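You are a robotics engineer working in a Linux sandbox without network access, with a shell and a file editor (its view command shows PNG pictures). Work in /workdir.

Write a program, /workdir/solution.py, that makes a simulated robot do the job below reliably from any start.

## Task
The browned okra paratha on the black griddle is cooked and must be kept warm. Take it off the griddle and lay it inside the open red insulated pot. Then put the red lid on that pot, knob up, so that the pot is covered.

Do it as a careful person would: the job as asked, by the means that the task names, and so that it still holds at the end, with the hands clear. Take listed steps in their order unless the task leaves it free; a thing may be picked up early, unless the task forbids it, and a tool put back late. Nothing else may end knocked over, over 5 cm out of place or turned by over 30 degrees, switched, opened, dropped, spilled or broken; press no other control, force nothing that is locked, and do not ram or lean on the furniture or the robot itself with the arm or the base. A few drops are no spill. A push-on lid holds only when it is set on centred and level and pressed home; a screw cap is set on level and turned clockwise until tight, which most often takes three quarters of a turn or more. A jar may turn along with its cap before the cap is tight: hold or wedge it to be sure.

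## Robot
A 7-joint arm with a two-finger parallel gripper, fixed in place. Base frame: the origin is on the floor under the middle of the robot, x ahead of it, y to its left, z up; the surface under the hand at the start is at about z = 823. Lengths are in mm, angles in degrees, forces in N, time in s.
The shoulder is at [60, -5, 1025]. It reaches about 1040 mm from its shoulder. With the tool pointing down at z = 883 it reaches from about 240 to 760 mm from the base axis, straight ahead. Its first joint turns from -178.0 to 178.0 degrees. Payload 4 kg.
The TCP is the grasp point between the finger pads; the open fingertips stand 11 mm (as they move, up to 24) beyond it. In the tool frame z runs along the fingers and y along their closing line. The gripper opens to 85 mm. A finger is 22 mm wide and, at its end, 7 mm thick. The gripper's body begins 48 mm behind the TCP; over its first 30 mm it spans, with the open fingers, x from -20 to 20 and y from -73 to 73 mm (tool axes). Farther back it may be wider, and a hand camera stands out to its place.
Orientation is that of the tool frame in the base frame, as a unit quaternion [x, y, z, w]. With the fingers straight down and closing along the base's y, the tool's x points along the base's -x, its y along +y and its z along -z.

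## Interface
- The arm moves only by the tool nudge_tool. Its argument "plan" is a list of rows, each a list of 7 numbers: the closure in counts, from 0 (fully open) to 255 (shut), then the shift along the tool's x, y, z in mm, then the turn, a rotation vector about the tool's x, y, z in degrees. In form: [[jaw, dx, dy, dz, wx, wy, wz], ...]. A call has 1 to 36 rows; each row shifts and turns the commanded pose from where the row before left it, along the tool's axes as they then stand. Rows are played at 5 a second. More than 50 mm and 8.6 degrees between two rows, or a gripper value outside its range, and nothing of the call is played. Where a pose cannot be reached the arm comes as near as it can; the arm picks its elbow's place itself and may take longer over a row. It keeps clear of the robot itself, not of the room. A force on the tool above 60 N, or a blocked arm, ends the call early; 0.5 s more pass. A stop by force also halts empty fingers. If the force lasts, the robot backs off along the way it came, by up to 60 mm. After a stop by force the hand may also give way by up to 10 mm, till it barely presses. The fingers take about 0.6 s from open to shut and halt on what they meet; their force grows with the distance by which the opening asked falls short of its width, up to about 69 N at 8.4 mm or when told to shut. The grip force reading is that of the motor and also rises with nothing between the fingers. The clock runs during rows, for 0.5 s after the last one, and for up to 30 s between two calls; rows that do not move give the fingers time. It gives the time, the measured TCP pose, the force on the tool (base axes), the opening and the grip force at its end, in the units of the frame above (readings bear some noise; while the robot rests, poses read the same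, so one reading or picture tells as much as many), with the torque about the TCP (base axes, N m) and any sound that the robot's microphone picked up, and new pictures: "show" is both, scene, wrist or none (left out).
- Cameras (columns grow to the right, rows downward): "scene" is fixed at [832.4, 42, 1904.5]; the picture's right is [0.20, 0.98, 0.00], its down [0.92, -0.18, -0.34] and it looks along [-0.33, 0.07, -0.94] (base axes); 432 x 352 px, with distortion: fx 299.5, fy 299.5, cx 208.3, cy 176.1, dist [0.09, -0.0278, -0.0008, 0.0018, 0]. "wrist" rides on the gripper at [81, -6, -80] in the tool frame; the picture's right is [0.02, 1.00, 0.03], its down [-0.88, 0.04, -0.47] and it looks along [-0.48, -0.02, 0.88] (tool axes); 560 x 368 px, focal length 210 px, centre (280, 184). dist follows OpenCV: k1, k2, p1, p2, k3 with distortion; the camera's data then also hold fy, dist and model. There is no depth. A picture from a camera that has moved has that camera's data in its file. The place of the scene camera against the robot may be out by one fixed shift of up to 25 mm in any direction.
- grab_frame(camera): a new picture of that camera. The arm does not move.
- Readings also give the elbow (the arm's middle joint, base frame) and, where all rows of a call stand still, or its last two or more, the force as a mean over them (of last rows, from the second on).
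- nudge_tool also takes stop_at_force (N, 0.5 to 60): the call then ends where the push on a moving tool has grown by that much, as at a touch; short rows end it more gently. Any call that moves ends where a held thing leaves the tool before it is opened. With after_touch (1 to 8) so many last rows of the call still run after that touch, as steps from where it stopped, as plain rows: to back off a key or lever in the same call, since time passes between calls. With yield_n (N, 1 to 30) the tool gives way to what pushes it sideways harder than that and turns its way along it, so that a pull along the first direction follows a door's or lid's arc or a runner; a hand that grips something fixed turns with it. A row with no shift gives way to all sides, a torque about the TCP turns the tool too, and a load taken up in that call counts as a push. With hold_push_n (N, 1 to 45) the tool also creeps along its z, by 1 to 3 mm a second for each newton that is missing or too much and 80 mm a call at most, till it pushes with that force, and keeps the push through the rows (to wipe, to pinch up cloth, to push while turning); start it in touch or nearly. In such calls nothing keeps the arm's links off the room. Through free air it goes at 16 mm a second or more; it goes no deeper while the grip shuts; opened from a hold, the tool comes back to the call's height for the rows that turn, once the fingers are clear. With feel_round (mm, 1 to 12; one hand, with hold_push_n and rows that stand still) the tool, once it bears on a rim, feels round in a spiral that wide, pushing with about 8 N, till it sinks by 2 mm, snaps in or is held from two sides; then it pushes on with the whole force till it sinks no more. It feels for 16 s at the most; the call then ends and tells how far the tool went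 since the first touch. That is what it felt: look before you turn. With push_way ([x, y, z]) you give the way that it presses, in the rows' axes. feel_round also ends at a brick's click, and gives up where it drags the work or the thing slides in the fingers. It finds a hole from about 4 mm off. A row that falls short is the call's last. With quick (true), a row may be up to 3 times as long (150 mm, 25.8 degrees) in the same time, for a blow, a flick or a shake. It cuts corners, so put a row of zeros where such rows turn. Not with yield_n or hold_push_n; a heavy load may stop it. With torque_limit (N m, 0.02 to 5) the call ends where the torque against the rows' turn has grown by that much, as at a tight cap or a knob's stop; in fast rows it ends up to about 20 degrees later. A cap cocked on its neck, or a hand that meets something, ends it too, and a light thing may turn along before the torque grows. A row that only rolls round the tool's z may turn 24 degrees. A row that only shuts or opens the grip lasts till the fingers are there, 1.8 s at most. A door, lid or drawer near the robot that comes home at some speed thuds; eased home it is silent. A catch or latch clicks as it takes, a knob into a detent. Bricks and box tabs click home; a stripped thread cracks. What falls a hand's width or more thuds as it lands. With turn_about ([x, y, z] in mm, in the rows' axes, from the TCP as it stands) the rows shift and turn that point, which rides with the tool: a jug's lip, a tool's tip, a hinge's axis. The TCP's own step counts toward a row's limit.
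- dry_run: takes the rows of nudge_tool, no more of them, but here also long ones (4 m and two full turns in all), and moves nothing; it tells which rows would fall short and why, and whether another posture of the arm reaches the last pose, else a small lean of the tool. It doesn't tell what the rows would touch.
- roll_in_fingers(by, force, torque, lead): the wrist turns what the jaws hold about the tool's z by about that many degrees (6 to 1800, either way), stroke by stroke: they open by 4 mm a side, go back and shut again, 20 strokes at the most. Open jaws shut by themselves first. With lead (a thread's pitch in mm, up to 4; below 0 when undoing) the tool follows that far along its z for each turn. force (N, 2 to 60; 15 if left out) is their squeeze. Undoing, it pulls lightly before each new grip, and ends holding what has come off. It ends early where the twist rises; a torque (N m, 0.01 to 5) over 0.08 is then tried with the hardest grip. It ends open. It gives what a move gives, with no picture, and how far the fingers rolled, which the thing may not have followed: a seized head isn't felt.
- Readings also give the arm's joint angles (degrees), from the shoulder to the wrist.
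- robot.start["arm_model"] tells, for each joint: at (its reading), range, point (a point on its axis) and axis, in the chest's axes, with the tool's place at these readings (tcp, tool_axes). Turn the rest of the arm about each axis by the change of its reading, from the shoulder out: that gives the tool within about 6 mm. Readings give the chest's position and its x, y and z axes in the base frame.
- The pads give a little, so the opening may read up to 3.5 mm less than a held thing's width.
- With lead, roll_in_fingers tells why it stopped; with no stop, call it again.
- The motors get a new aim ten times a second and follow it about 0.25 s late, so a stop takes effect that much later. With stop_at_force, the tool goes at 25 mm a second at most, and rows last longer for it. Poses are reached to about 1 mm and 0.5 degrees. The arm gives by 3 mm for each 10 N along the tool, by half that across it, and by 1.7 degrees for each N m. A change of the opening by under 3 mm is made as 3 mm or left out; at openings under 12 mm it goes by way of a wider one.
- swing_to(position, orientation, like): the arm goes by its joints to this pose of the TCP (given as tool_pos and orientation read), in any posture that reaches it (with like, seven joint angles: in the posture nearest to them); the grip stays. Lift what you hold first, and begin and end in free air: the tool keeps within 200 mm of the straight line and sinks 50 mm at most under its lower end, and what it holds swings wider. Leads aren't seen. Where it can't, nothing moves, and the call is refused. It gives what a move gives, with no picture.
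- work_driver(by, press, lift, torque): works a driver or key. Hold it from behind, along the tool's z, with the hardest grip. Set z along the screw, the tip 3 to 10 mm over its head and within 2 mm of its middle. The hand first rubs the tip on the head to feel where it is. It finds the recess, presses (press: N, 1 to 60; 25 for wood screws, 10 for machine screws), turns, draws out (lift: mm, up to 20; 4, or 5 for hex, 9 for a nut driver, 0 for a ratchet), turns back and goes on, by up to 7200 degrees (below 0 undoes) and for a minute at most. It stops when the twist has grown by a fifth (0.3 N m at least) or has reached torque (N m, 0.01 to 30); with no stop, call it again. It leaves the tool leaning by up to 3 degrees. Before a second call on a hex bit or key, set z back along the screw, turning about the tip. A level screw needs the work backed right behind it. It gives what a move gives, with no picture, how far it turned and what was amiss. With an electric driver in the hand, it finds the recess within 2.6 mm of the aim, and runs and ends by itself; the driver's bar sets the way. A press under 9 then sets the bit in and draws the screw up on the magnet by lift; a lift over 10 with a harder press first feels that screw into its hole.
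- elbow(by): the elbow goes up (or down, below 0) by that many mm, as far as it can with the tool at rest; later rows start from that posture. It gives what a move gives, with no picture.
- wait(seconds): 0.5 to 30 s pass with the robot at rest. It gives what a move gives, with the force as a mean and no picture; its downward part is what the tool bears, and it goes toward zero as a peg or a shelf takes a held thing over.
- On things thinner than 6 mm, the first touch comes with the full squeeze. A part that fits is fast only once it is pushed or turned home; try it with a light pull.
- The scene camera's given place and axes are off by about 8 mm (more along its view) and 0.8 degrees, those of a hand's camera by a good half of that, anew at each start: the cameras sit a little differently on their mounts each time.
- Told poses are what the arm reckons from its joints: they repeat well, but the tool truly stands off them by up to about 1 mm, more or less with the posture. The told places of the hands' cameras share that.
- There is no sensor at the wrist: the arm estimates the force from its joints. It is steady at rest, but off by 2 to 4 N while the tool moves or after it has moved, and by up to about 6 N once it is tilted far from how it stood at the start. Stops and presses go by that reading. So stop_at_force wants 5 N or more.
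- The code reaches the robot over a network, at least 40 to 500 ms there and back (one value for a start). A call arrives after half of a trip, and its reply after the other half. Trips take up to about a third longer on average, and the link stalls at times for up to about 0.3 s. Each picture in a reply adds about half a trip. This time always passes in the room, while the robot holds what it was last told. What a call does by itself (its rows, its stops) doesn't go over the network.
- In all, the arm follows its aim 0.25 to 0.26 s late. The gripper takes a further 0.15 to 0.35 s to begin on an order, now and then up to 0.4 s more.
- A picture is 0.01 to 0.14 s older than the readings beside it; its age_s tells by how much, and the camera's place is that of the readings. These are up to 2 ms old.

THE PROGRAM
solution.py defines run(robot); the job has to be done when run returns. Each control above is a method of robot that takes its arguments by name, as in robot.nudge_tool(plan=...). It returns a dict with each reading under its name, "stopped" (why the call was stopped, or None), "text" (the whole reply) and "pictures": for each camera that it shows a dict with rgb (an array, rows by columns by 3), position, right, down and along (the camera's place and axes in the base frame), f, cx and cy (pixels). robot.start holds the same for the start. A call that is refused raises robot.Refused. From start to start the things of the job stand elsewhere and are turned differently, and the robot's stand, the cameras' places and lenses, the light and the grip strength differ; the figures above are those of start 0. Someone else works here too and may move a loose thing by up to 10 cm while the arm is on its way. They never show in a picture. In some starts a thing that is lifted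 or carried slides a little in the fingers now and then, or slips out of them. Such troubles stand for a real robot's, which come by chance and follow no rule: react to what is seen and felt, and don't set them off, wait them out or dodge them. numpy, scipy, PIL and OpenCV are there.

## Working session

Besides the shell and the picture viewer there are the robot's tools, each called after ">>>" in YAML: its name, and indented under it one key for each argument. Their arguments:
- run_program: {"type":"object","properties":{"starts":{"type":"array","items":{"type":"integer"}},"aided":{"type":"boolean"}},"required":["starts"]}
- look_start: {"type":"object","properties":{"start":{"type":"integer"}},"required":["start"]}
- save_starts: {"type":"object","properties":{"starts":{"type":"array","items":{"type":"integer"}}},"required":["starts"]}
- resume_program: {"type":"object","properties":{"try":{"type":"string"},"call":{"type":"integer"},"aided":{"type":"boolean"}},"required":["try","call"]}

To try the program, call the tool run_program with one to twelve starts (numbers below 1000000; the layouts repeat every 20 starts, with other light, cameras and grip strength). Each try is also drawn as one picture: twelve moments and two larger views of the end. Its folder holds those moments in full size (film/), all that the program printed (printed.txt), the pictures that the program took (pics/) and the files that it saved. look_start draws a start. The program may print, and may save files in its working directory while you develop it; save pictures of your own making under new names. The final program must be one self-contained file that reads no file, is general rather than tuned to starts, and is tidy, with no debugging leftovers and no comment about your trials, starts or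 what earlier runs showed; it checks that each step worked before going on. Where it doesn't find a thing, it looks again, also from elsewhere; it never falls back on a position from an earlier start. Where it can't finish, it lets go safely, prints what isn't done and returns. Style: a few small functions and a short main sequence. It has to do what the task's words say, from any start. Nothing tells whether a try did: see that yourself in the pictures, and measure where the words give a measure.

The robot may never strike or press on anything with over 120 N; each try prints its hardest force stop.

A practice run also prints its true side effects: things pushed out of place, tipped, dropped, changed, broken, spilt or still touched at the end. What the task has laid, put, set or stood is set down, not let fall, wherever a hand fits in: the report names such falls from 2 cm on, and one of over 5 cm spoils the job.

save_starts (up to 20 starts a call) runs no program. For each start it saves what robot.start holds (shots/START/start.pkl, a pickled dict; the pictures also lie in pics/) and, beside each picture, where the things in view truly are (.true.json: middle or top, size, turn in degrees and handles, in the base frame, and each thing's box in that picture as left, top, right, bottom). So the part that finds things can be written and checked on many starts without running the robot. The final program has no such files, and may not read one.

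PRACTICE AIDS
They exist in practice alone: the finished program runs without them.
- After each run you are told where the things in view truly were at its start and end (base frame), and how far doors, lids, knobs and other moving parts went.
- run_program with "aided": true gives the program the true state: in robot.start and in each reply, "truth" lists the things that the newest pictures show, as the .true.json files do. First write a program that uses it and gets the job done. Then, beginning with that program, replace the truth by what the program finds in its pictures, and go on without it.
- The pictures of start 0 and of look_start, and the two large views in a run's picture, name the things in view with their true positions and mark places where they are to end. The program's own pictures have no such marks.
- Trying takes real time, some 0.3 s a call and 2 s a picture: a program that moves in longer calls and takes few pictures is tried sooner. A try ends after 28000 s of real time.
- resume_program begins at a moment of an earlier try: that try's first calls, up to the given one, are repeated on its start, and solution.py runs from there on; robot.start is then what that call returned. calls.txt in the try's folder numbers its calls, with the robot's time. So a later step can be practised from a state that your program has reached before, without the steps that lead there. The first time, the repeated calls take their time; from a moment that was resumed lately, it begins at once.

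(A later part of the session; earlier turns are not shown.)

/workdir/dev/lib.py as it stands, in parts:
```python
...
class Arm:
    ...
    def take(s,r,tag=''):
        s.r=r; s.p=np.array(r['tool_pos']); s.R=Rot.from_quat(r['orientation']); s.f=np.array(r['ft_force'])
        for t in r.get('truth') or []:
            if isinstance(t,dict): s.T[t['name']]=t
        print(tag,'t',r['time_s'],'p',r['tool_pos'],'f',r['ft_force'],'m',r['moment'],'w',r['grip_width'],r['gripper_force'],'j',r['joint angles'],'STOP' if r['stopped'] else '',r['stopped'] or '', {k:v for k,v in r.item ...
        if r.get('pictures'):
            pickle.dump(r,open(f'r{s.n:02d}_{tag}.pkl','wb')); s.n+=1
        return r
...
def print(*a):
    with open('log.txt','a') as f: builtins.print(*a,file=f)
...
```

View /workdir/pics/a.png

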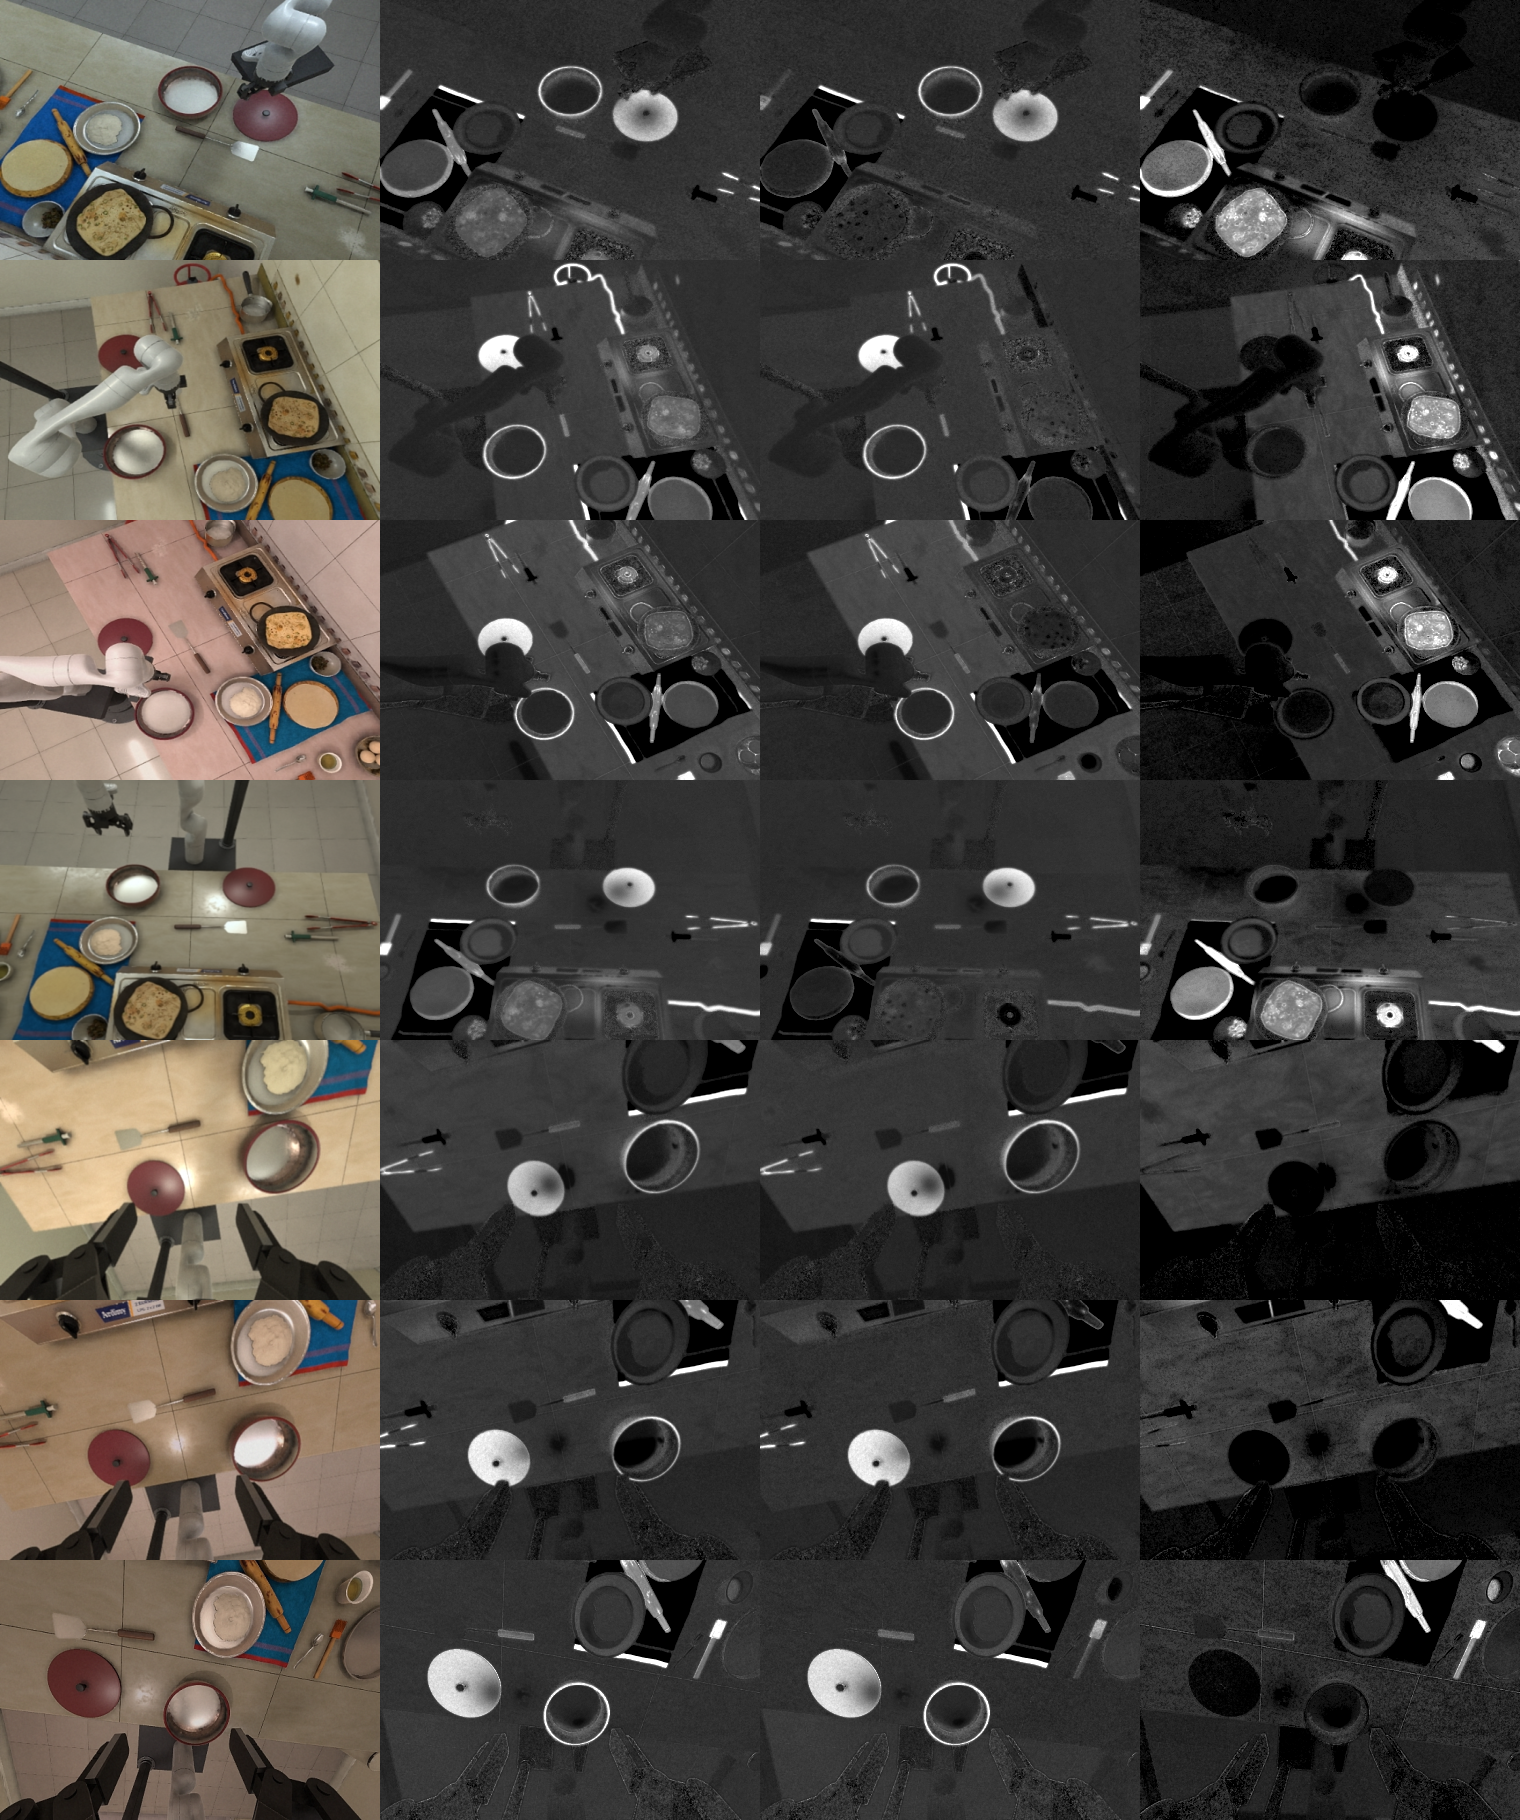

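```bash
cd /workdir; mkdir -p src; cat > src/a_vision.py <<'E'
"""Lay the paratha from the griddle in the red pot, then cover the pot with its lid."""
from dataclasses import dataclass, field, replace

import cv2
import numpy as np
from scipy.optimize import least_squares
from scipy.spatial.transform import Rotation as Rot

UP = np.array([0.0, 0.0, 1.0])
SHOULDER = np.array([60.0, 0.0, 1025.0])
ROUGH_COUNTER = 823.0                   # only a plane to search in; heights are measured
POT_RADIUS, POT_HEIGHT, POT_DEPTH = 116.0, 71.0, 63.0
LID_RADIUS, LID_EDGE, KNOB_TOP = 120.5, 10.0, 37.0


class Failed(Exception):
    """A step could not be done."""


# ---------------------------------------------------------------- pictures

def fingertip(width):
    """How far the fingertips stand beyond the TCP at an opening."""
    return np.sqrt(57 ** 2 - (width / 2 - 4.9) ** 2) - 31.8


def chroma(rgb):
    """Red over green and green over blue, as logarithms."""
    return -np.diff(np.log(np.float32(rgb) + 10), axis=-1)


class Camera:
    """What is learnt about a camera: its colour cast, and its shift and turn on the mount."""

    def __init__(self, picture):
        self.cast = np.median(chroma(picture["rgb"]), axis=(0, 1))
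        self.mount = np.zeros(6)


class View:
    """One picture with its geometry and colour measures."""

    def __init__(self, picture, camera):
        self.camera = camera
        self.rgb = np.float32(picture["rgb"])
        self.position = np.array(picture["position"])
        self.axes = np.column_stack([picture[k] for k in ("right", "down", "along")])
        self.focal = np.array([picture["f"], picture.get("fy", picture["f"])])
        self.middle = np.array([picture["cx"], picture["cy"]])
        self.dist = picture.get("dist", np.zeros(5))
        self.chroma = chroma(cv2.GaussianBlur(self.rgb, (0, 0), 0.7)) - camera.cast
        reddish, yellowish = self.chroma[..., 0], self.chroma[..., 1]
        self.red = reddish - 0.5 * np.maximum(yellowish, 0)
        self.warm = np.minimum(yellowish, 3 * reddish + 0.1)
        self.bright = self.rgb.max(axis=2)
        self.clear = np.ones(self.red.shape, np.float32)

    def pose(self):
        shift, turn = np.split(self.camera.mount, 2)
        return (self.position + self.axes @ shift,
                self.axes @ Rot.from_rotvec(turn, degrees=True).as_matrix())

    def project(self, points):
        origin, axes = self.pose()
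        local = (points - origin) @ axes
        xy = local[..., :2] / np.maximum(local[..., 2:], 1e-3)
        r2 = np.minimum((xy ** 2).sum(axis=-1, keepdims=True), 1.5)
        return xy * (1 + self.dist[0] * r2 + self.dist[1] * r2 ** 2) * self.focal + self.middle

    def on_plane(self, pixels, point, normal=UP):
        """Where the rays of wrist camera pixels meet a plane."""
        origin, axes = self.pose()
        rays = (pixels - self.middle) / self.focal @ axes[:, :2].T + axes[:, 2]
        return origin + rays * ((point - origin) @ normal / (rays @ normal))[..., None]

    def hide_hand(self, tcp, rotation, width):
        """Mark the pixels that the gripper covers."""
        pixels = np.dstack(np.indices(self.red.shape)[::-1])
        axes = rotation.as_matrix()
        for side in (-13, 0, 13):
            local = (self.on_plane(pixels, tcp + side * axes[:, 0], axes[:, 0]) - tcp) @ axes
            out, back = np.abs(local[..., 1]) - width / 2, fingertip(width) + 8 - local[..., 2]
            finger = (back > 0) & (out > -7) & (out < 14 + 0.7 * back)
            self.clear[(finger | (back > 62) & (out < 60)) & (back < 110)] = 0


def sample(image, pixels):
    """Image values at pixel places; zero outside the picture."""
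    return cv2.remap(image, np.float32(np.clip(pixels, -9, 9999)), None, cv2.INTER_LINEAR)


# ---------------------------------------------------------------- round red things

@dataclass
class Circle:
    """The pot's rim or the lid's edge; seen is the share of it that the pictures bear out."""
    centre: np.ndarray
    radius: float
    tilt: np.ndarray = field(default_factory=lambda: np.zeros(2))
    seen: float = 0.0

    @property
    def rotation(self):
        return Rot.from_rotvec([*self.tilt, 0], degrees=True)

    @property
    def normal(self):
        return self.rotation.apply(UP)

    def points(self, grow=0.0):
        angle = np.linspace(0, 2 * np.pi, 120, endpoint=False)
        spokes = np.column_stack([np.cos(angle), np.sin(angle), 0 * angle])
        return self.centre + self.rotation.apply(spokes) * (self.radius + grow)


def red_edge(view, circle, reach):
    """Pixels where red ends going outward, within reach (pixels) of the circle's image."""
    start = view.project(circle.points())
    along = np.roll(start, 1, axis=0) - np.roll(start, -1, axis=0)
    out = along[:, ::-1] * [1, -1] / (np.linalg.norm(along, axis=1, keepdims=True) + 1e-9)
    out *= np.sign(((view.project(circle.points(1)) - start) * out).sum(axis=1, keepdims=True))

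    def profile(image, at, steps):
        return sample(image, at[:, None] + out[:, None] * steps[:, None])

    steps = np.arange(-reach, reach + 0.1, 0.5)
    drop = profile(view.red, start, steps - 2) - profile(view.red, start, steps + 2)
    edge = start + out * steps[drop.argmax(axis=1), None]
    window = np.linspace(-3, 3, 25)
    for _ in range(3):
        colours = profile(view.rgb, edge, window)
        change = colours[:, -1] - colours[:, 0]
        share = np.einsum("ijk,ik->ij", colours - colours[:, :1], change)
        share /= (change ** 2).sum(axis=1, keepdims=True) + 1
        edge = edge + out * np.clip(3 - 6 * share.mean(axis=1, keepdims=True), -1, 1)
    return edge[(drop.max(axis=1) > 0.1) & (profile(view.clear, edge, window).min(axis=1) > 0.99)]


def misfit(view, edge, circle):
    """How far edge pixels lie from a circle, in about pixels."""
    points = view.on_plane(edge, circle.centre, circle.normal)
    depth = (points - view.position) @ view.axes[:, 2]
    return (np.linalg.norm(points - circle.centre, axis=1) - circle.radius) * view.focal[0] / depth


def fit_circle(views, guess, height=30.0, size=0.0, tilt=0.0, mount=0.0):
    """Fit a circle to a red outline. The keywords say how freely each quantity may change."""
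    camera = views[0].camera
    prior = np.r_[guess.centre, guess.radius, guess.tilt, camera.mount]
    spread = np.r_[50, 50, height, size, tilt, tilt, [4 * mount] * 3, [0.5 * mount] * 3]
    free = np.diag(spread)[spread > 0]

    def model(x):
        values = prior + x @ free
        camera.mount = values[6:]
        return Circle(values[:3], values[3], values[4:6])

    def residuals(x):
        circle = model(x)
        return np.concatenate([misfit(v, e, circle) for v, e in zip(views, edges)] + [0.5 * x])

    x = np.zeros(len(free))
    for reach, scale in ((24, 3.0), (10, 1.0), (4, 0.4), (3, 0.4)):
        edges = [red_edge(view, model(x), reach) for view in views]
        x = least_squares(residuals, x, loss="cauchy", f_scale=scale).x
    close = np.abs(residuals(x)[:-len(x)]) < 1.0
    return replace(model(x), seen=close.sum() / (120 * len(views)))
E
cat > dev/h.py <<'E'
import pickle,glob,sys,numpy as np,cv2
np.set_printoptions(precision=1,suppress=True,linewidth=200)
exec(''.join(open(f).read() for f in sorted(glob.glob('/workdir/src/*.py'))))
def load(f): return pickle.load(open(f,'rb'))
def tr(r,name):
    for t in r.get('truth') or []:
        if isinstance(t,dict) and t['name']==name: return t
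def wv(r,cam):
    v=View(r['pictures']['wrist'],cam); v.hide_hand(np.array(r['tool_pos']),Rot.from_quat(r['orientation']),r['grip_width']); v.r=r; return v
def draw(v,circles=(),pts=(),sc=1):
    im=v.rgb[...,::-1].copy(); im[v.clear==0]=im[v.clear==0]*.7+[70,0,0]
    im=cv2.resize(np.uint8(np.clip(im,0,255)),None,fx=sc,fy=sc)
    for c in circles:
        for p in v.project(c.points()): cv2.circle(im,tuple(int(x) for x in np.clip((p+.5)*sc,-99,9999)),0,(0,255,0),-1)
    for p in pts: cv2.circle(im,tuple(int(x) for x in np.clip((p+.5)*sc,-99,9999)),1,(0,255,255),-1)
    return im
def mont(ims,cols,out='/workdir/pics/a.png'):
    H=max(i.shape[0] for i in ims);W=max(i.shape[1] for i in ims)
    M=np.zeros(((len(ims)+cols-1)//cols*H,cols*W,3),np.uint8)
    for k,i in enumerate(ims): M[k//cols*H:k//cols*H+i.shape[0],k%cols*W:k%cols*W+i.shape[1]]=i if i.ndim==3 else i[...,None]
    cv2.imwrite(out,M)
E
cat > dev/t2.py <<'E'
exec(open('dev/h.py').read())
import time
for d in sorted(glob.glob('runs/014_*')):
    R=[load(f) for f in sorted(glob.glob(d+'/r*.pkl'))]
    t=tr(R[0],'insulated bread casserole'); T=np.array([*t['centre'][:2],t['foot_top_z'][1]])
    for name,idx,size in (('all',range(3,9),4),('fix',range(3,9),0),('4v',[3,5,7,8],4)):
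        cam=Camera(R[0]['pictures']['wrist']); V=[wv(R[i],cam) for i in idx]
        t0=time.time()
        c=fit_circle(V,Circle(T+[5,-5,6],116.),size=size,mount=1)
        res=[misfit(v,red_edge(v,c,3),c) for v in V]
        print(d[-2:],name,c.centre-T,'r %.1f seen %.2f'%(c.radius,c.seen),'mount',cam.mount[:3],np.round(cam.mount[3:]*10),'mad',np.array([np.median(abs(x)) for x in res])*10,'%.1fs'%(time.time()-t0))
    if d[-2:]=='13': 
        V=[wv(R[i],cam) for i in range(3,9)]
        mont([draw(v,[c],red_edge(v,c,3),1.3) for v in V],2)
E
python3 dev/t2.py
```

```text
13 all [ 0.4 -0.4 -0.4] r 114.8 seen 0.85 mount [3.2 0.7 6.3] [-7.  2.  7.] mad [1.2 1.5 1.7 2.1 1.  2.9] 0.1s
13 fix [ 0.4 -0.5 -2.7] r 116.0 seen 0.85 mount [ 3.2 -0.3  6.1] [-7.  2.  7.] mad [1.  2.5 2.4 2.7 1.6 3.4] 0.1s
13 4v [ 0.5 -0.6 -0.9] r 115.1 seen 0.85 mount [4.4 0.1 6.2] [-7. -0.  8.] mad [1.3 1.7 1.6 2.4] 0.1s
14 all [ 0.8 -0.1  0.4] r 114.7 seen 0.87 mount [ 1.2  1.9 -4.8] [ 1.  2. -2.] mad [1.1 1.8 1.4 1.7 1.8 2.1] 0.1s
14 fix [ 0.8 -0.1 -2.3] r 116.0 seen 0.87 mount [ 1.4  0.7 -5. ] [-0.  2. -2.] mad [1.3 1.3 2.3 2.2 2.8 2.5] 0.1s
14 4v [ 0.9 -0.   0.8] r 114.4 seen 0.88 mount [ 1.6  1.2 -4.6] [-1.  1. -1.] mad [0.9 1.  1.6 1.6] 0.1s
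15 all [ 0.4  0.  -0.9] r 114.4 seen 0.85 mount [3.4 2.1 3. ] [-0. -0.  1.] mad [1.7 1.8 1.7 3.4 2.3 2.6] 0.1s
15 fix [ 0.4  0.  -4.2] r 116.0 seen 0.85 mount [3.7 0.5 3.1] [-1. -1.  1.] mad [2.1 2.3 3.7 2.7 4.  2.9] 0.1s
15 4v [ 0.6  0.1 -0.4] r 114.0 seen 0.84 mount [4.1 1.1 3.6] [-3. -2.  1.] mad [1.4 1.2 2.  2.1] 0.1s
16 all [0.5 0.4 0.4] r 114.7 seen 0.86 mount [-0.9  2.2  5.2] [-5.  2. -0.] mad [2.4 4.3 2.5 2.8 2.1 4. ] 0.1s
16 fix [ 0.4  0.4 -2.5] r 116.0 seen 0.85 mount [-1.1  0.7  5.5] [-6.  3. -1.] mad [1.6 4.7 2.5 2.8 2.6 5.6] 0.1s
16 4v [0.5 0.4 0.6] r 115.0 seen 0.84 mount [-1.5  2.5  4.3] [-4.  3.  0.] mad [1.8 1.1 1.5 3.1] 0.1s
17 all [-0.2 -0.  -0.9] r 115.3 seen 0.78 mount [-5.4  1.1  1.2] [-2.  7. -6.] mad [2.7 1.6 1.5 2.5 2.8 2.5] 0.1s
17 fix [-0.2 -0.  -2.4] r 116.0 seen 0.77 mount [-5.4  0.5  1.1] [-2.  7. -6.] mad [2.7 1.6 1.4 2.9 3.6 2.7] 0.1s
17 4v [ 0.   0.1 -0.7] r 115.2 seen 0.78 mount [-4.7  0.1  1.1] [-3.  5. -6.] mad [2.5 1.3 2.7 1.8] 0.1s
18 all [-0.2 -0.6 -0.1] r 114.7 seen 0.87 mount [-0.4  6.3 -3. ] [-2.  5. -0.] mad [0.9 1.  1.1 1.2 1.8 1.4] 0.1s
18 fix [-0.2 -0.5 -2.6] r 116.0 seen 0.87 mount [-0.6  5.2 -3.2] [-3.  5. -0.] mad [1.  1.4 1.3 1.9 3.6 1.7] 0.1s
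18 4v [-0.2 -0.6  0.5] r 114.6 seen 0.86 mount [-0.7  6.8 -3.2] [-1.  5.  0.] mad [0.9 1.  1.6 1.3] 0.1s
19 all [-0.9 -0.6 -1.6] r 115.1 seen 0.88 mount [ 0.3  3.1 -4.2] [ 2.  2. -3.] mad [1.5 1.  1.3 2.7 2.5 1.5] 0.1s
19 fix [-0.9 -0.6 -3.4] r 116.0 seen 0.88 mount [ 0.4  2.1 -4.3] [ 1.  2. -3.] mad [1.5 1.3 1.8 2.2 3.1 1.7] 0.1s
19 4v [-1.  -0.6 -0.9] r 114.9 seen 0.86 mount [ 0.3  3.6 -4.3] [ 3.  2. -3.] mad [1.4 1.1 2.  1.7] 0.1s
21 all [ 0.3  0.5 -1.5] r 115.9 seen 0.80 mount [1.5 2.2 0.6] [-2.  2.  1.] mad [3.6 2.2 3.4 2.7 3.7 2.4] 0.1s
21 fix [ 0.2  0.5 -1.6] r 116.0 seen 0.80 mount [1.5 2.2 0.6] [-2.  2.  1.] mad [3.5 2.1 3.1 2.8 3.7 2.3] 0.1s
21 4v [ 0.3  0.5 -1.2] r 115.9 seen 0.79 mount [1.6 2.9 0.5] [-1.  1.  1.] mad [3.5 3.2 3.6 2.3] 0.1s
23 all [0.5 0.  1.8] r 114.6 seen 0.80 mount [-6.5  4.5  2.2] [-2.  3. -5.] mad [2.5 2.5 1.8 3.  4.8 2.1] 0.1s
23 fix [ 0.5  0.  -1.3] r 116.0 seen 0.78 mount [-6.2  3.8  2.3] [-2.  2. -5.] mad [2.2 2.5 3.5 2.7 5.4 2.6] 0.1s
23 4v [0.6 0.1 3.5] r 113.8 seen 0.78 mount [-6.6  4.   2.4] [-4.  3. -4.] mad [2.1 1.6 3.3 1.6] 0.1s
27 all [-1.6  0.  -1.4] r 114.8 seen 0.86 mount [-1.2  2.  -6. ] [-0.  5. -2.] mad [1.6 1.3 2.1 3.6 2.  2.2] 0.1s
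27 fix [-1.6  0.  -4.1] r 116.0 seen 0.85 mount [-0.9  0.7 -6. ] [-1.  5. -2.] mad [1.7 1.8 3.7 2.5 3.3 2.5] 0.1s
27 4v [-1.6  0.1 -0.1] r 114.1 seen 0.83 mount [-0.7  2.2 -5.8] [-0.  4. -1.] mad [1.6 1.8 1.7 1.7] 0.1s
```

View /workdir/pics/a.png

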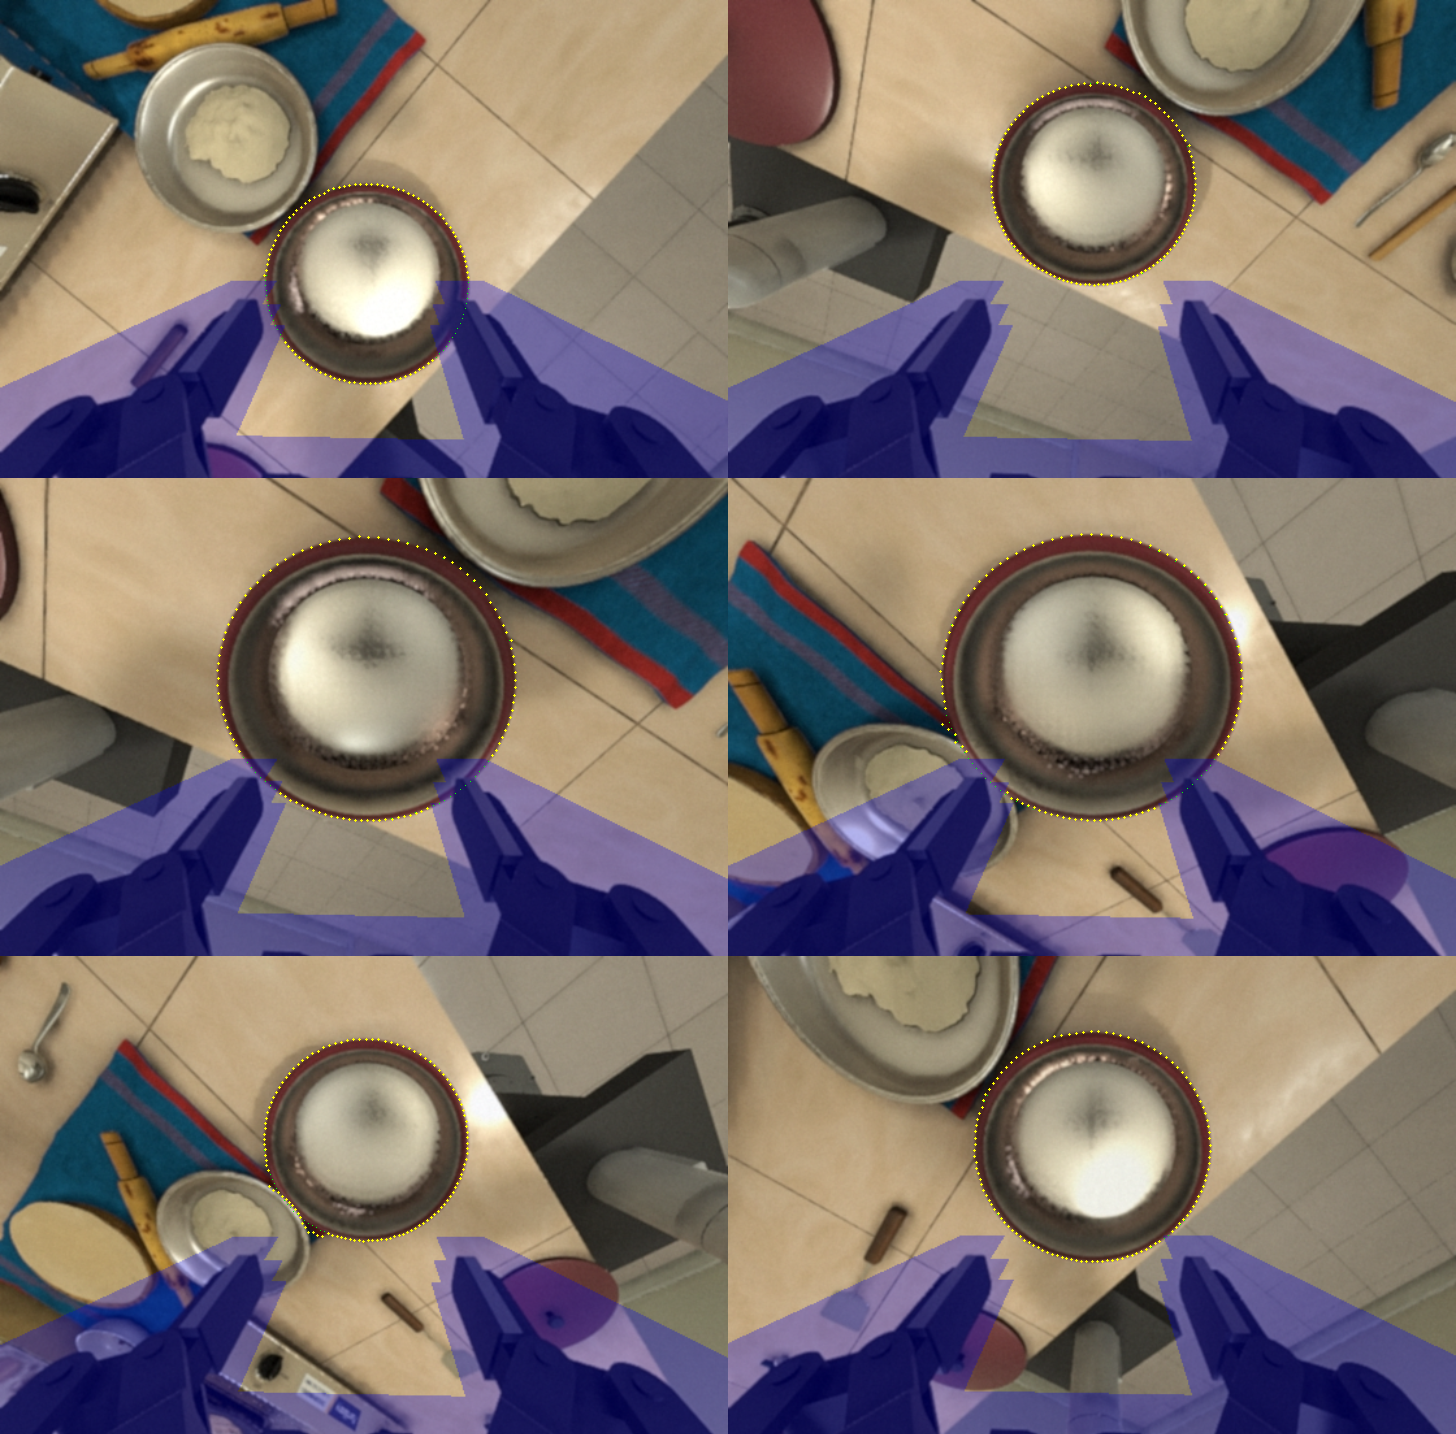

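```bash
cd /workdir; cat > dev/t3.py <<'E'
exec(open('dev/h.py').read())
ims=[]
for d in sorted(glob.glob('runs/014_*')):
    F=sorted(glob.glob(d+'/r*.pkl')); R=[load(f) for f in F]
    t=tr(R[0],'insulated bread casserole'); T=np.array([*t['centre'][:2],t['foot_top_z'][1]])
    cam=Camera(R[0]['pictures']['wrist']); V=[wv(R[i],cam) for i in range(3,9)]
    pot=fit_circle(V,Circle(T+[5,-5,6],115.),size=4,mount=1)
    def LT(r): t=tr(r,'casserole lid'); return np.array(t['centre'])-UP*8.5,t['tilt']
    L,_=LT(R[11])
    lid=fit_circle([wv(R[i],cam) for i in (11,12)],Circle(L+[8,8,5],120.),size=4)
    print(d[-2:],'pot',pot.centre-T,'%.1f'%pot.radius,'lid2',lid.centre-L,'r %.1f seen %.2f'%(lid.radius,lid.seen))
    for i in [11,12,13,14,15,16,len(R)-1]:
        if d[-2:] in('14','18','19') and i>13: break
        L,ti=LT(R[i]); v=wv(R[i],cam)
        c=fit_circle([v],Circle(L+[3,-3,3],120.),tilt=10)
        c0=fit_circle([v],Circle(L+[3,-3,3],120.))
        print('    ',F[i][-12:-4],c.centre-L,'tilt',c.tilt,ti,'seen %.2f'%c.seen,'| level',c0.centre-L,'%.2f'%c0.seen,'| tool',Rot.from_quat(R[i]['orientation']).inv().apply(c.centre-R[i]['tool_pos']))
        if d[-2:] in('23','21') and i in (12,15,16): ims.append(draw(v,[c],red_edge(v,c,3),1.3))
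mont(ims,2)
E
python3 dev/t3.py
```

```text
13 pot [ 0.4 -0.4 -0.4] 114.8 lid2 [-0.4 -0.6 -0.8] r 119.3 seen 0.86
     /r11_lid [-0.2 -0.6 -3.7] tilt [0.5 1.6] 0 seen 0.98 | level [-1.3 -0.2 -3. ] 0.97 | tool [  2.5   2.1 216.4]
     /r12_lid [ 0.1 -1.3 -2. ] tilt [0.3 0.7] 0 seen 0.80 | level [-0.6 -0.9 -1.8] 0.78 | tool [ -0.8   0.6 102.8]
     r13_held [-1.9  0.5 -0.9] tilt [-0.1  0.1] 0 seen 0.48 | level [-2.   0.2 -0.9] 0.48 | tool [-1.1 -0.4 28.5]
     r14_held [-1.5  0.1 -1.3] tilt [-0.5  0. ] 0 seen 0.47 | level [-1.3 -0.7 -1.4] 0.46 | tool [-1.5 -0.2 28.9]
     r15_held [-0.6  2.3 -1.4] tilt [-0.   0.3] 0 seen 0.47 | level [-1.1  2.1 -1.5] 0.47 | tool [-1.4 -0.6 28.9]
     r16_held [-0.3  1.7 -1.1] tilt [-0.2  0.1] 0 seen 0.45 | level [-0.7  1.4 -1.1] 0.45 | tool [-1.8 -0.3 28.9]
     r17_done [-0.3  1.8 -2.8] tilt [-0.2  0.2] 0 seen 0.81 | level [-0.5  1.5 -2.9] 0.82 | tool [ -1.1  -0.3 130.6]
14 pot [ 0.8 -0.1  0.4] 114.7 lid2 [-0.9 -0.9 -0.7] r 119.1 seen 0.84
     /r11_lid [-0.4 -1.4 -3.5] tilt [0.3 1.2] 0 seen 0.97 | level [-1.4 -1.2 -2.8] 0.95 | tool [ -0.4   0.6 213.3]
     /r12_lid [-1.1 -1.2 -2.3] tilt [0.1 0.4] 0 seen 0.76 | level [-1.5 -1.  -2.1] 0.72 | tool [ -1.7   2.2 101.2]
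     r13_held [-1.7 -0.4 -1.4] tilt [-0.1 -0. ] 0 seen 0.31 | level [-1.7 -0.7 -1.5] 0.31 | tool [ 39.7 -33.7  28.1]
15 pot [ 0.4  0.  -0.8] 114.4 lid2 [-1.1 -0.4 -3.2] r 119.4 seen 0.85
     /r11_lid [-0.4  0.2 -5.8] tilt [-0.9  1.5] 0 seen 0.97 | level [-1.5 -0.5 -4.8] 0.94 | tool [  0.1   0.2 215.7]
     /r12_lid [-0.2 -0.6 -4.4] tilt [-0.1  0.9] 0 seen 0.82 | level [-1.4 -0.7 -4.1] 0.72 | tool [ -1.4   0.4 103.9]
     r13_held [-1.5 -1.4 -3. ] tilt [-0.1  0. ] 0 seen 0.60 | level [-1.5 -1.5 -3. ] 0.59 | tool [-1.9 -0.1 29.3]
     r14_held [-1.8 -1.3 -2.6] tilt [ 0.  -0.1] 0 seen 0.59 | level [-1.7 -1.4 -2.5] 0.60 | tool [-2.3 -0.1 29.2]
     r15_held [-1.   2.4 -3. ] tilt [0.1 0.1] 0 seen 0.60 | level [-1.2  2.6 -3. ] 0.61 | tool [-2.2 -0.1 29.7]
     r16_held [-0.9  1.9 -2.9] tilt [-0.1  0.1] 0 seen 0.57 | level [-1.1  1.7 -3. ] 0.57 | tool [-2.3 -0.1 29.4]
     r20_done [-0.5  2.4 -4.7] tilt [-0.   0.2] 0 seen 0.89 | level [-0.7  2.3 -4.7] 0.89 | tool [ -1.9  -1.  130.4]
16 pot [0.5 0.4 0.4] 114.7 lid2 [-1.7  0.8 -0.6] r 119.5 seen 0.79
     /r11_lid [-1.2  1.7 -3.2] tilt [0.3 1.1] 0 seen 0.98 | level [-1.9  1.9 -2.4] 0.98 | tool [ -1.7  -2.  213. ]
     /r12_lid [-1.5 -0.2 -1.8] tilt [0.7 0.5] 0 seen 0.79 | level [-2.   0.5 -1.4] 0.78 | tool [ -0.    1.  103.4]
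     r13_held [-1.9  0.4 -0.9] tilt [0.2 0.2] 0 seen 0.61 | level [-2.1  0.6 -0.9] 0.60 | tool [-1.4  0.3 28.5]
     r14_held [-1.8  1.2 -1.4] tilt [0.1 0.2] 0 seen 0.57 | level [-2.   1.3 -1.4] 0.59 | tool [-1.7  0.  28.8]
     r15_held [ 0.4  2.4 -1. ] tilt [0.6 0.1] 0 seen 0.59 | level [ 0.2  2.9 -1. ] 0.58 | tool [-1.7 -0.1 28.5]
     r16_held [ 0.1  2.2 -1.9] tilt [0.4 0. ] 0 seen 0.61 | level [ 0.   2.6 -1.9] 0.61 | tool [-1.5  0.4 28.6]
     r17_done [ 0.6  2.5 -2.8] tilt [0.5 0. ] 0 seen 0.92 | level [ 0.5  2.9 -2.5] 0.92 | tool [ -1.4  -1.2 131.3]
17 pot [-0.2 -0.  -0.9] 115.3 lid2 [-0.8 -1.1 -1. ] r 119.8 seen 0.82
     /r11_lid [-1.2 -1.  -2.5] tilt [-0.6  0.7] 0 seen 0.90 | level [-1.7 -1.4 -1.9] 0.91 | tool [ -0.6   0.2 213.1]
     /r12_lid [-0.1 -1.1 -1.7] tilt [0.1 0.6] 0 seen 0.78 | level [-0.7 -1.  -1.4] 0.77 | tool [ -0.6   1.8 102.3]
     r13_held [-1.7  0.1 -0.8] tilt [-0.1 -0. ] 0 seen 0.60 | level [-1.6 -0.  -0.8] 0.60 | tool [-1.6 -0.3 27.7]
     r14_held [-1.1 -0.1 -1.1] tilt [-0.4  0.1] 0 seen 0.53 | level [-1.  -0.7 -1.2] 0.55 | tool [-1.5 -0.2 29.9]
     r15_held [-1.5  0.9 -1.5] tilt [-0.2  0.4] 0 seen 0.59 | level [-2.1  0.4 -1.6] 0.59 | tool [-1.6  0.  33.2]
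     r16_held [-0.2  0.7 -1.9] tilt [-0.2  0.4] 0 seen 0.59 | level [-0.7  0.3 -1.8] 0.59 | tool [-1.7 -0.6 33.5]
     r23_done [-1.3  1.4 -2.4] tilt [-0.1  0.4] 0 seen 0.82 | level [-1.6  1.2 -2.2] 0.83 | tool [ -2.6  -0.1 128.3]
18 pot [-0.2 -0.6 -0.1] 114.7 lid2 [ 0.2 -0.3 -1.2] r 118.7 seen 0.87
     /r11_lid [ 0.  -0.4 -4.6] tilt [-0.5  0.3] 0 seen 0.99 | level [-0.1 -0.7 -4.3] 0.99 | tool [  2.7  -1.2 213.8]
     /r12_lid [-0.6 -0.6 -3.2] tilt [-0.  0.] 0 seen 0.74 | level [-0.6 -0.6 -3.1] 0.75 | tool [ -0.4   0.4 102.8]
     r13_held [-1.1  1.4 -2.1] tilt [-0.7 -0.3] 0 seen 0.38 | level [-0.4 -0.1 -1.9] 0.38 | tool [97.3  3.  29.6]
19 pot [-0.9 -0.6 -1.6] 115.1 lid2 [ 1.  -1.4  0.6] r 118.2 seen 0.75
     /r11_lid [ 0.8 -2.1 -4.8] tilt [0.2 1.4] 0 seen 1.00 | level [-0.3 -1.9 -4.5] 1.00 | tool [  0.8   3.8 214.9]
     /r12_lid [-2.5  2.7 -3.7] tilt [-0.   0.7] 0 seen 0.80 | level [-3.4  2.6 -3.4] 0.75 | tool [ -3.4   3.5 103.5]
     r13_held [ 0.1 -2.9 -2.8] tilt [-0.2 -0. ] 0 seen 0.49 | level [ 0.1 -3.1 -2.5] 0.48 | tool [-22.2  53.8  29.9]
21 pot [ 0.2  0.5 -1.5] 115.9 lid2 [-0.5 -1.1 -1.6] r 119.9 seen 0.84
     /r11_lid [ 0.9 -1.8 -2.4] tilt [0.5 2.1] 0 seen 0.93 | level [-0.7 -1.4 -2. ] 0.90 | tool [ -1.2   3.8 213.8]
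     /r12_lid [-0.3 -0.9 -2. ] tilt [-0.2  0.3] 0 seen 0.78 | level [-0.5 -1.1 -1.8] 0.77 | tool [ -0.9  -0.5 101.7]
     r13_held [-0.8 -0.4 -1.2] tilt [-0.1  0. ] 0 seen 0.57 | level [-0.8 -0.5 -1.2] 0.56 | tool [-0.2 -0.2 28.2]
     r14_held [-0.7 -0.6 -0.4] tilt [-0.5  0.2] 0 seen 0.52 | level [-0.8 -1.1 -0.4] 0.51 | tool [-0.4 -0.3 28. ]
     r15_held [-0.6  0.8 -1.4] tilt [0.1 0.4] 0 seen 0.55 | level [-1.   0.9 -1.5] 0.55 | tool [-0.6 -0.2 27.9]
     r16_held [-1.3  0.6 -1.3] tilt [-0.1  0.1] 0 seen 0.56 | level [-1.5  0.4 -1.3] 0.56 | tool [-0.6 -0.3 28. ]
     r17_done [-1.  -0.3 -2.5] tilt [0.  0.4] 0 seen 0.88 | level [-1.4 -0.2 -2.2] 0.88 | tool [  0.1   0.1 128.9]
23 pot [0.5 0.  1.8] 114.6 lid2 [-0.4 -1.2  0.8] r 118.7 seen 0.85
     /r11_lid [ 0.5 -1.4 -2.6] tilt [-0.4  0.7] 0 seen 0.97 | level [ 0.1 -1.6 -2.3] 0.94 | tool [ -1.5   1.1 211.4]
     /r12_lid [-0.7 -2.  -1.3] tilt [-0.   0.5] 0 seen 0.79 | level [-1.2 -2.  -1.2] 0.79 | tool [ -1.1   0.3 101.4]
     r13_held [-1.  -1.3 -0.7] tilt [-0.2 -0. ] 0 seen 0.47 | level [-0.9 -1.6 -0.7] 0.47 | tool [-7.9  0.1 27.7]
     r14_held [-1.4 -1.9 -0.6] tilt [ 0.  -0.2] 0 seen 0.44 | level [-1.1 -2.  -0.6] 0.44 | tool [-8.6  0.1 27.8]
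     r15_held [-1.4  0.9 -0.8] tilt [-0.4  0.4] 0 seen 0.47 | level [-1.7  0.2 -0.9] 0.47 | tool [-8.2 -0.3 27.8]
     r16_held [-1.6  0.2  0.1] tilt [-0.7 -0.7] 1 seen 0.47 | level [-0.9 -0.7  0.3] 0.43 | tool [-7.7 -0.2 27.7]
     r23_done [-2.3  0.7 -2.3] tilt [-0.4  0.3] 0 seen 0.86 | level [-2.6  0.3 -2.2] 0.85 | tool [ -7.1   0.  129.2]
27 pot [-1.6  0.  -1.4] 114.8 lid2 [-1.2 -1.6 -1.2] r 119.0 seen 0.84
     /r11_lid [-0.5 -2.4 -4.7] tilt [-0.6  1.5] 0 seen 0.96 | level [-1.4 -2.7 -4. ] 0.93 | tool [ -1.3   1.4 215.5]
     /r12_lid [-1.  -1.6 -3.4] tilt [-0.4  0.7] 0 seen 0.78 | level [-1.8 -2.  -3. ] 0.76 | tool [ -2.4  -0.1 104.2]
     r13_held [-2.4 -2.7 -2.2] tilt [-0.1  0. ] 0 seen 0.60 | level [-2.4 -2.8 -2.2] 0.60 | tool [-3.2 -0.1 30.7]
     r14_held [-2.  -2.2 -2.4] tilt [-0.1  0. ] 0 seen 0.58 | level [-2.  -2.2 -2.4] 0.58 | tool [-3.2  0.  30.5]
     r15_held [-2.4  2.5 -3.2] tilt [0.2 0.3] 0 seen 0.61 | level [-2.7  2.7 -3.2] 0.60 | tool [-3.3  0.1 34.4]
     r16_held [-2.5  1.9 -2.3] tilt [0.1 0.3] 0 seen 0.60 | level [-2.7  2.  -2.3] 0.60 | tool [-3.2 -0.2 34.2]
     r23_done [-2.6  2.2 -3.8] tilt [-0.3  0.6] 0 seen 0.84 | level [-3.   1.9 -3.7] 0.84 | tool [ -3.7   2.1 129.5]
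```

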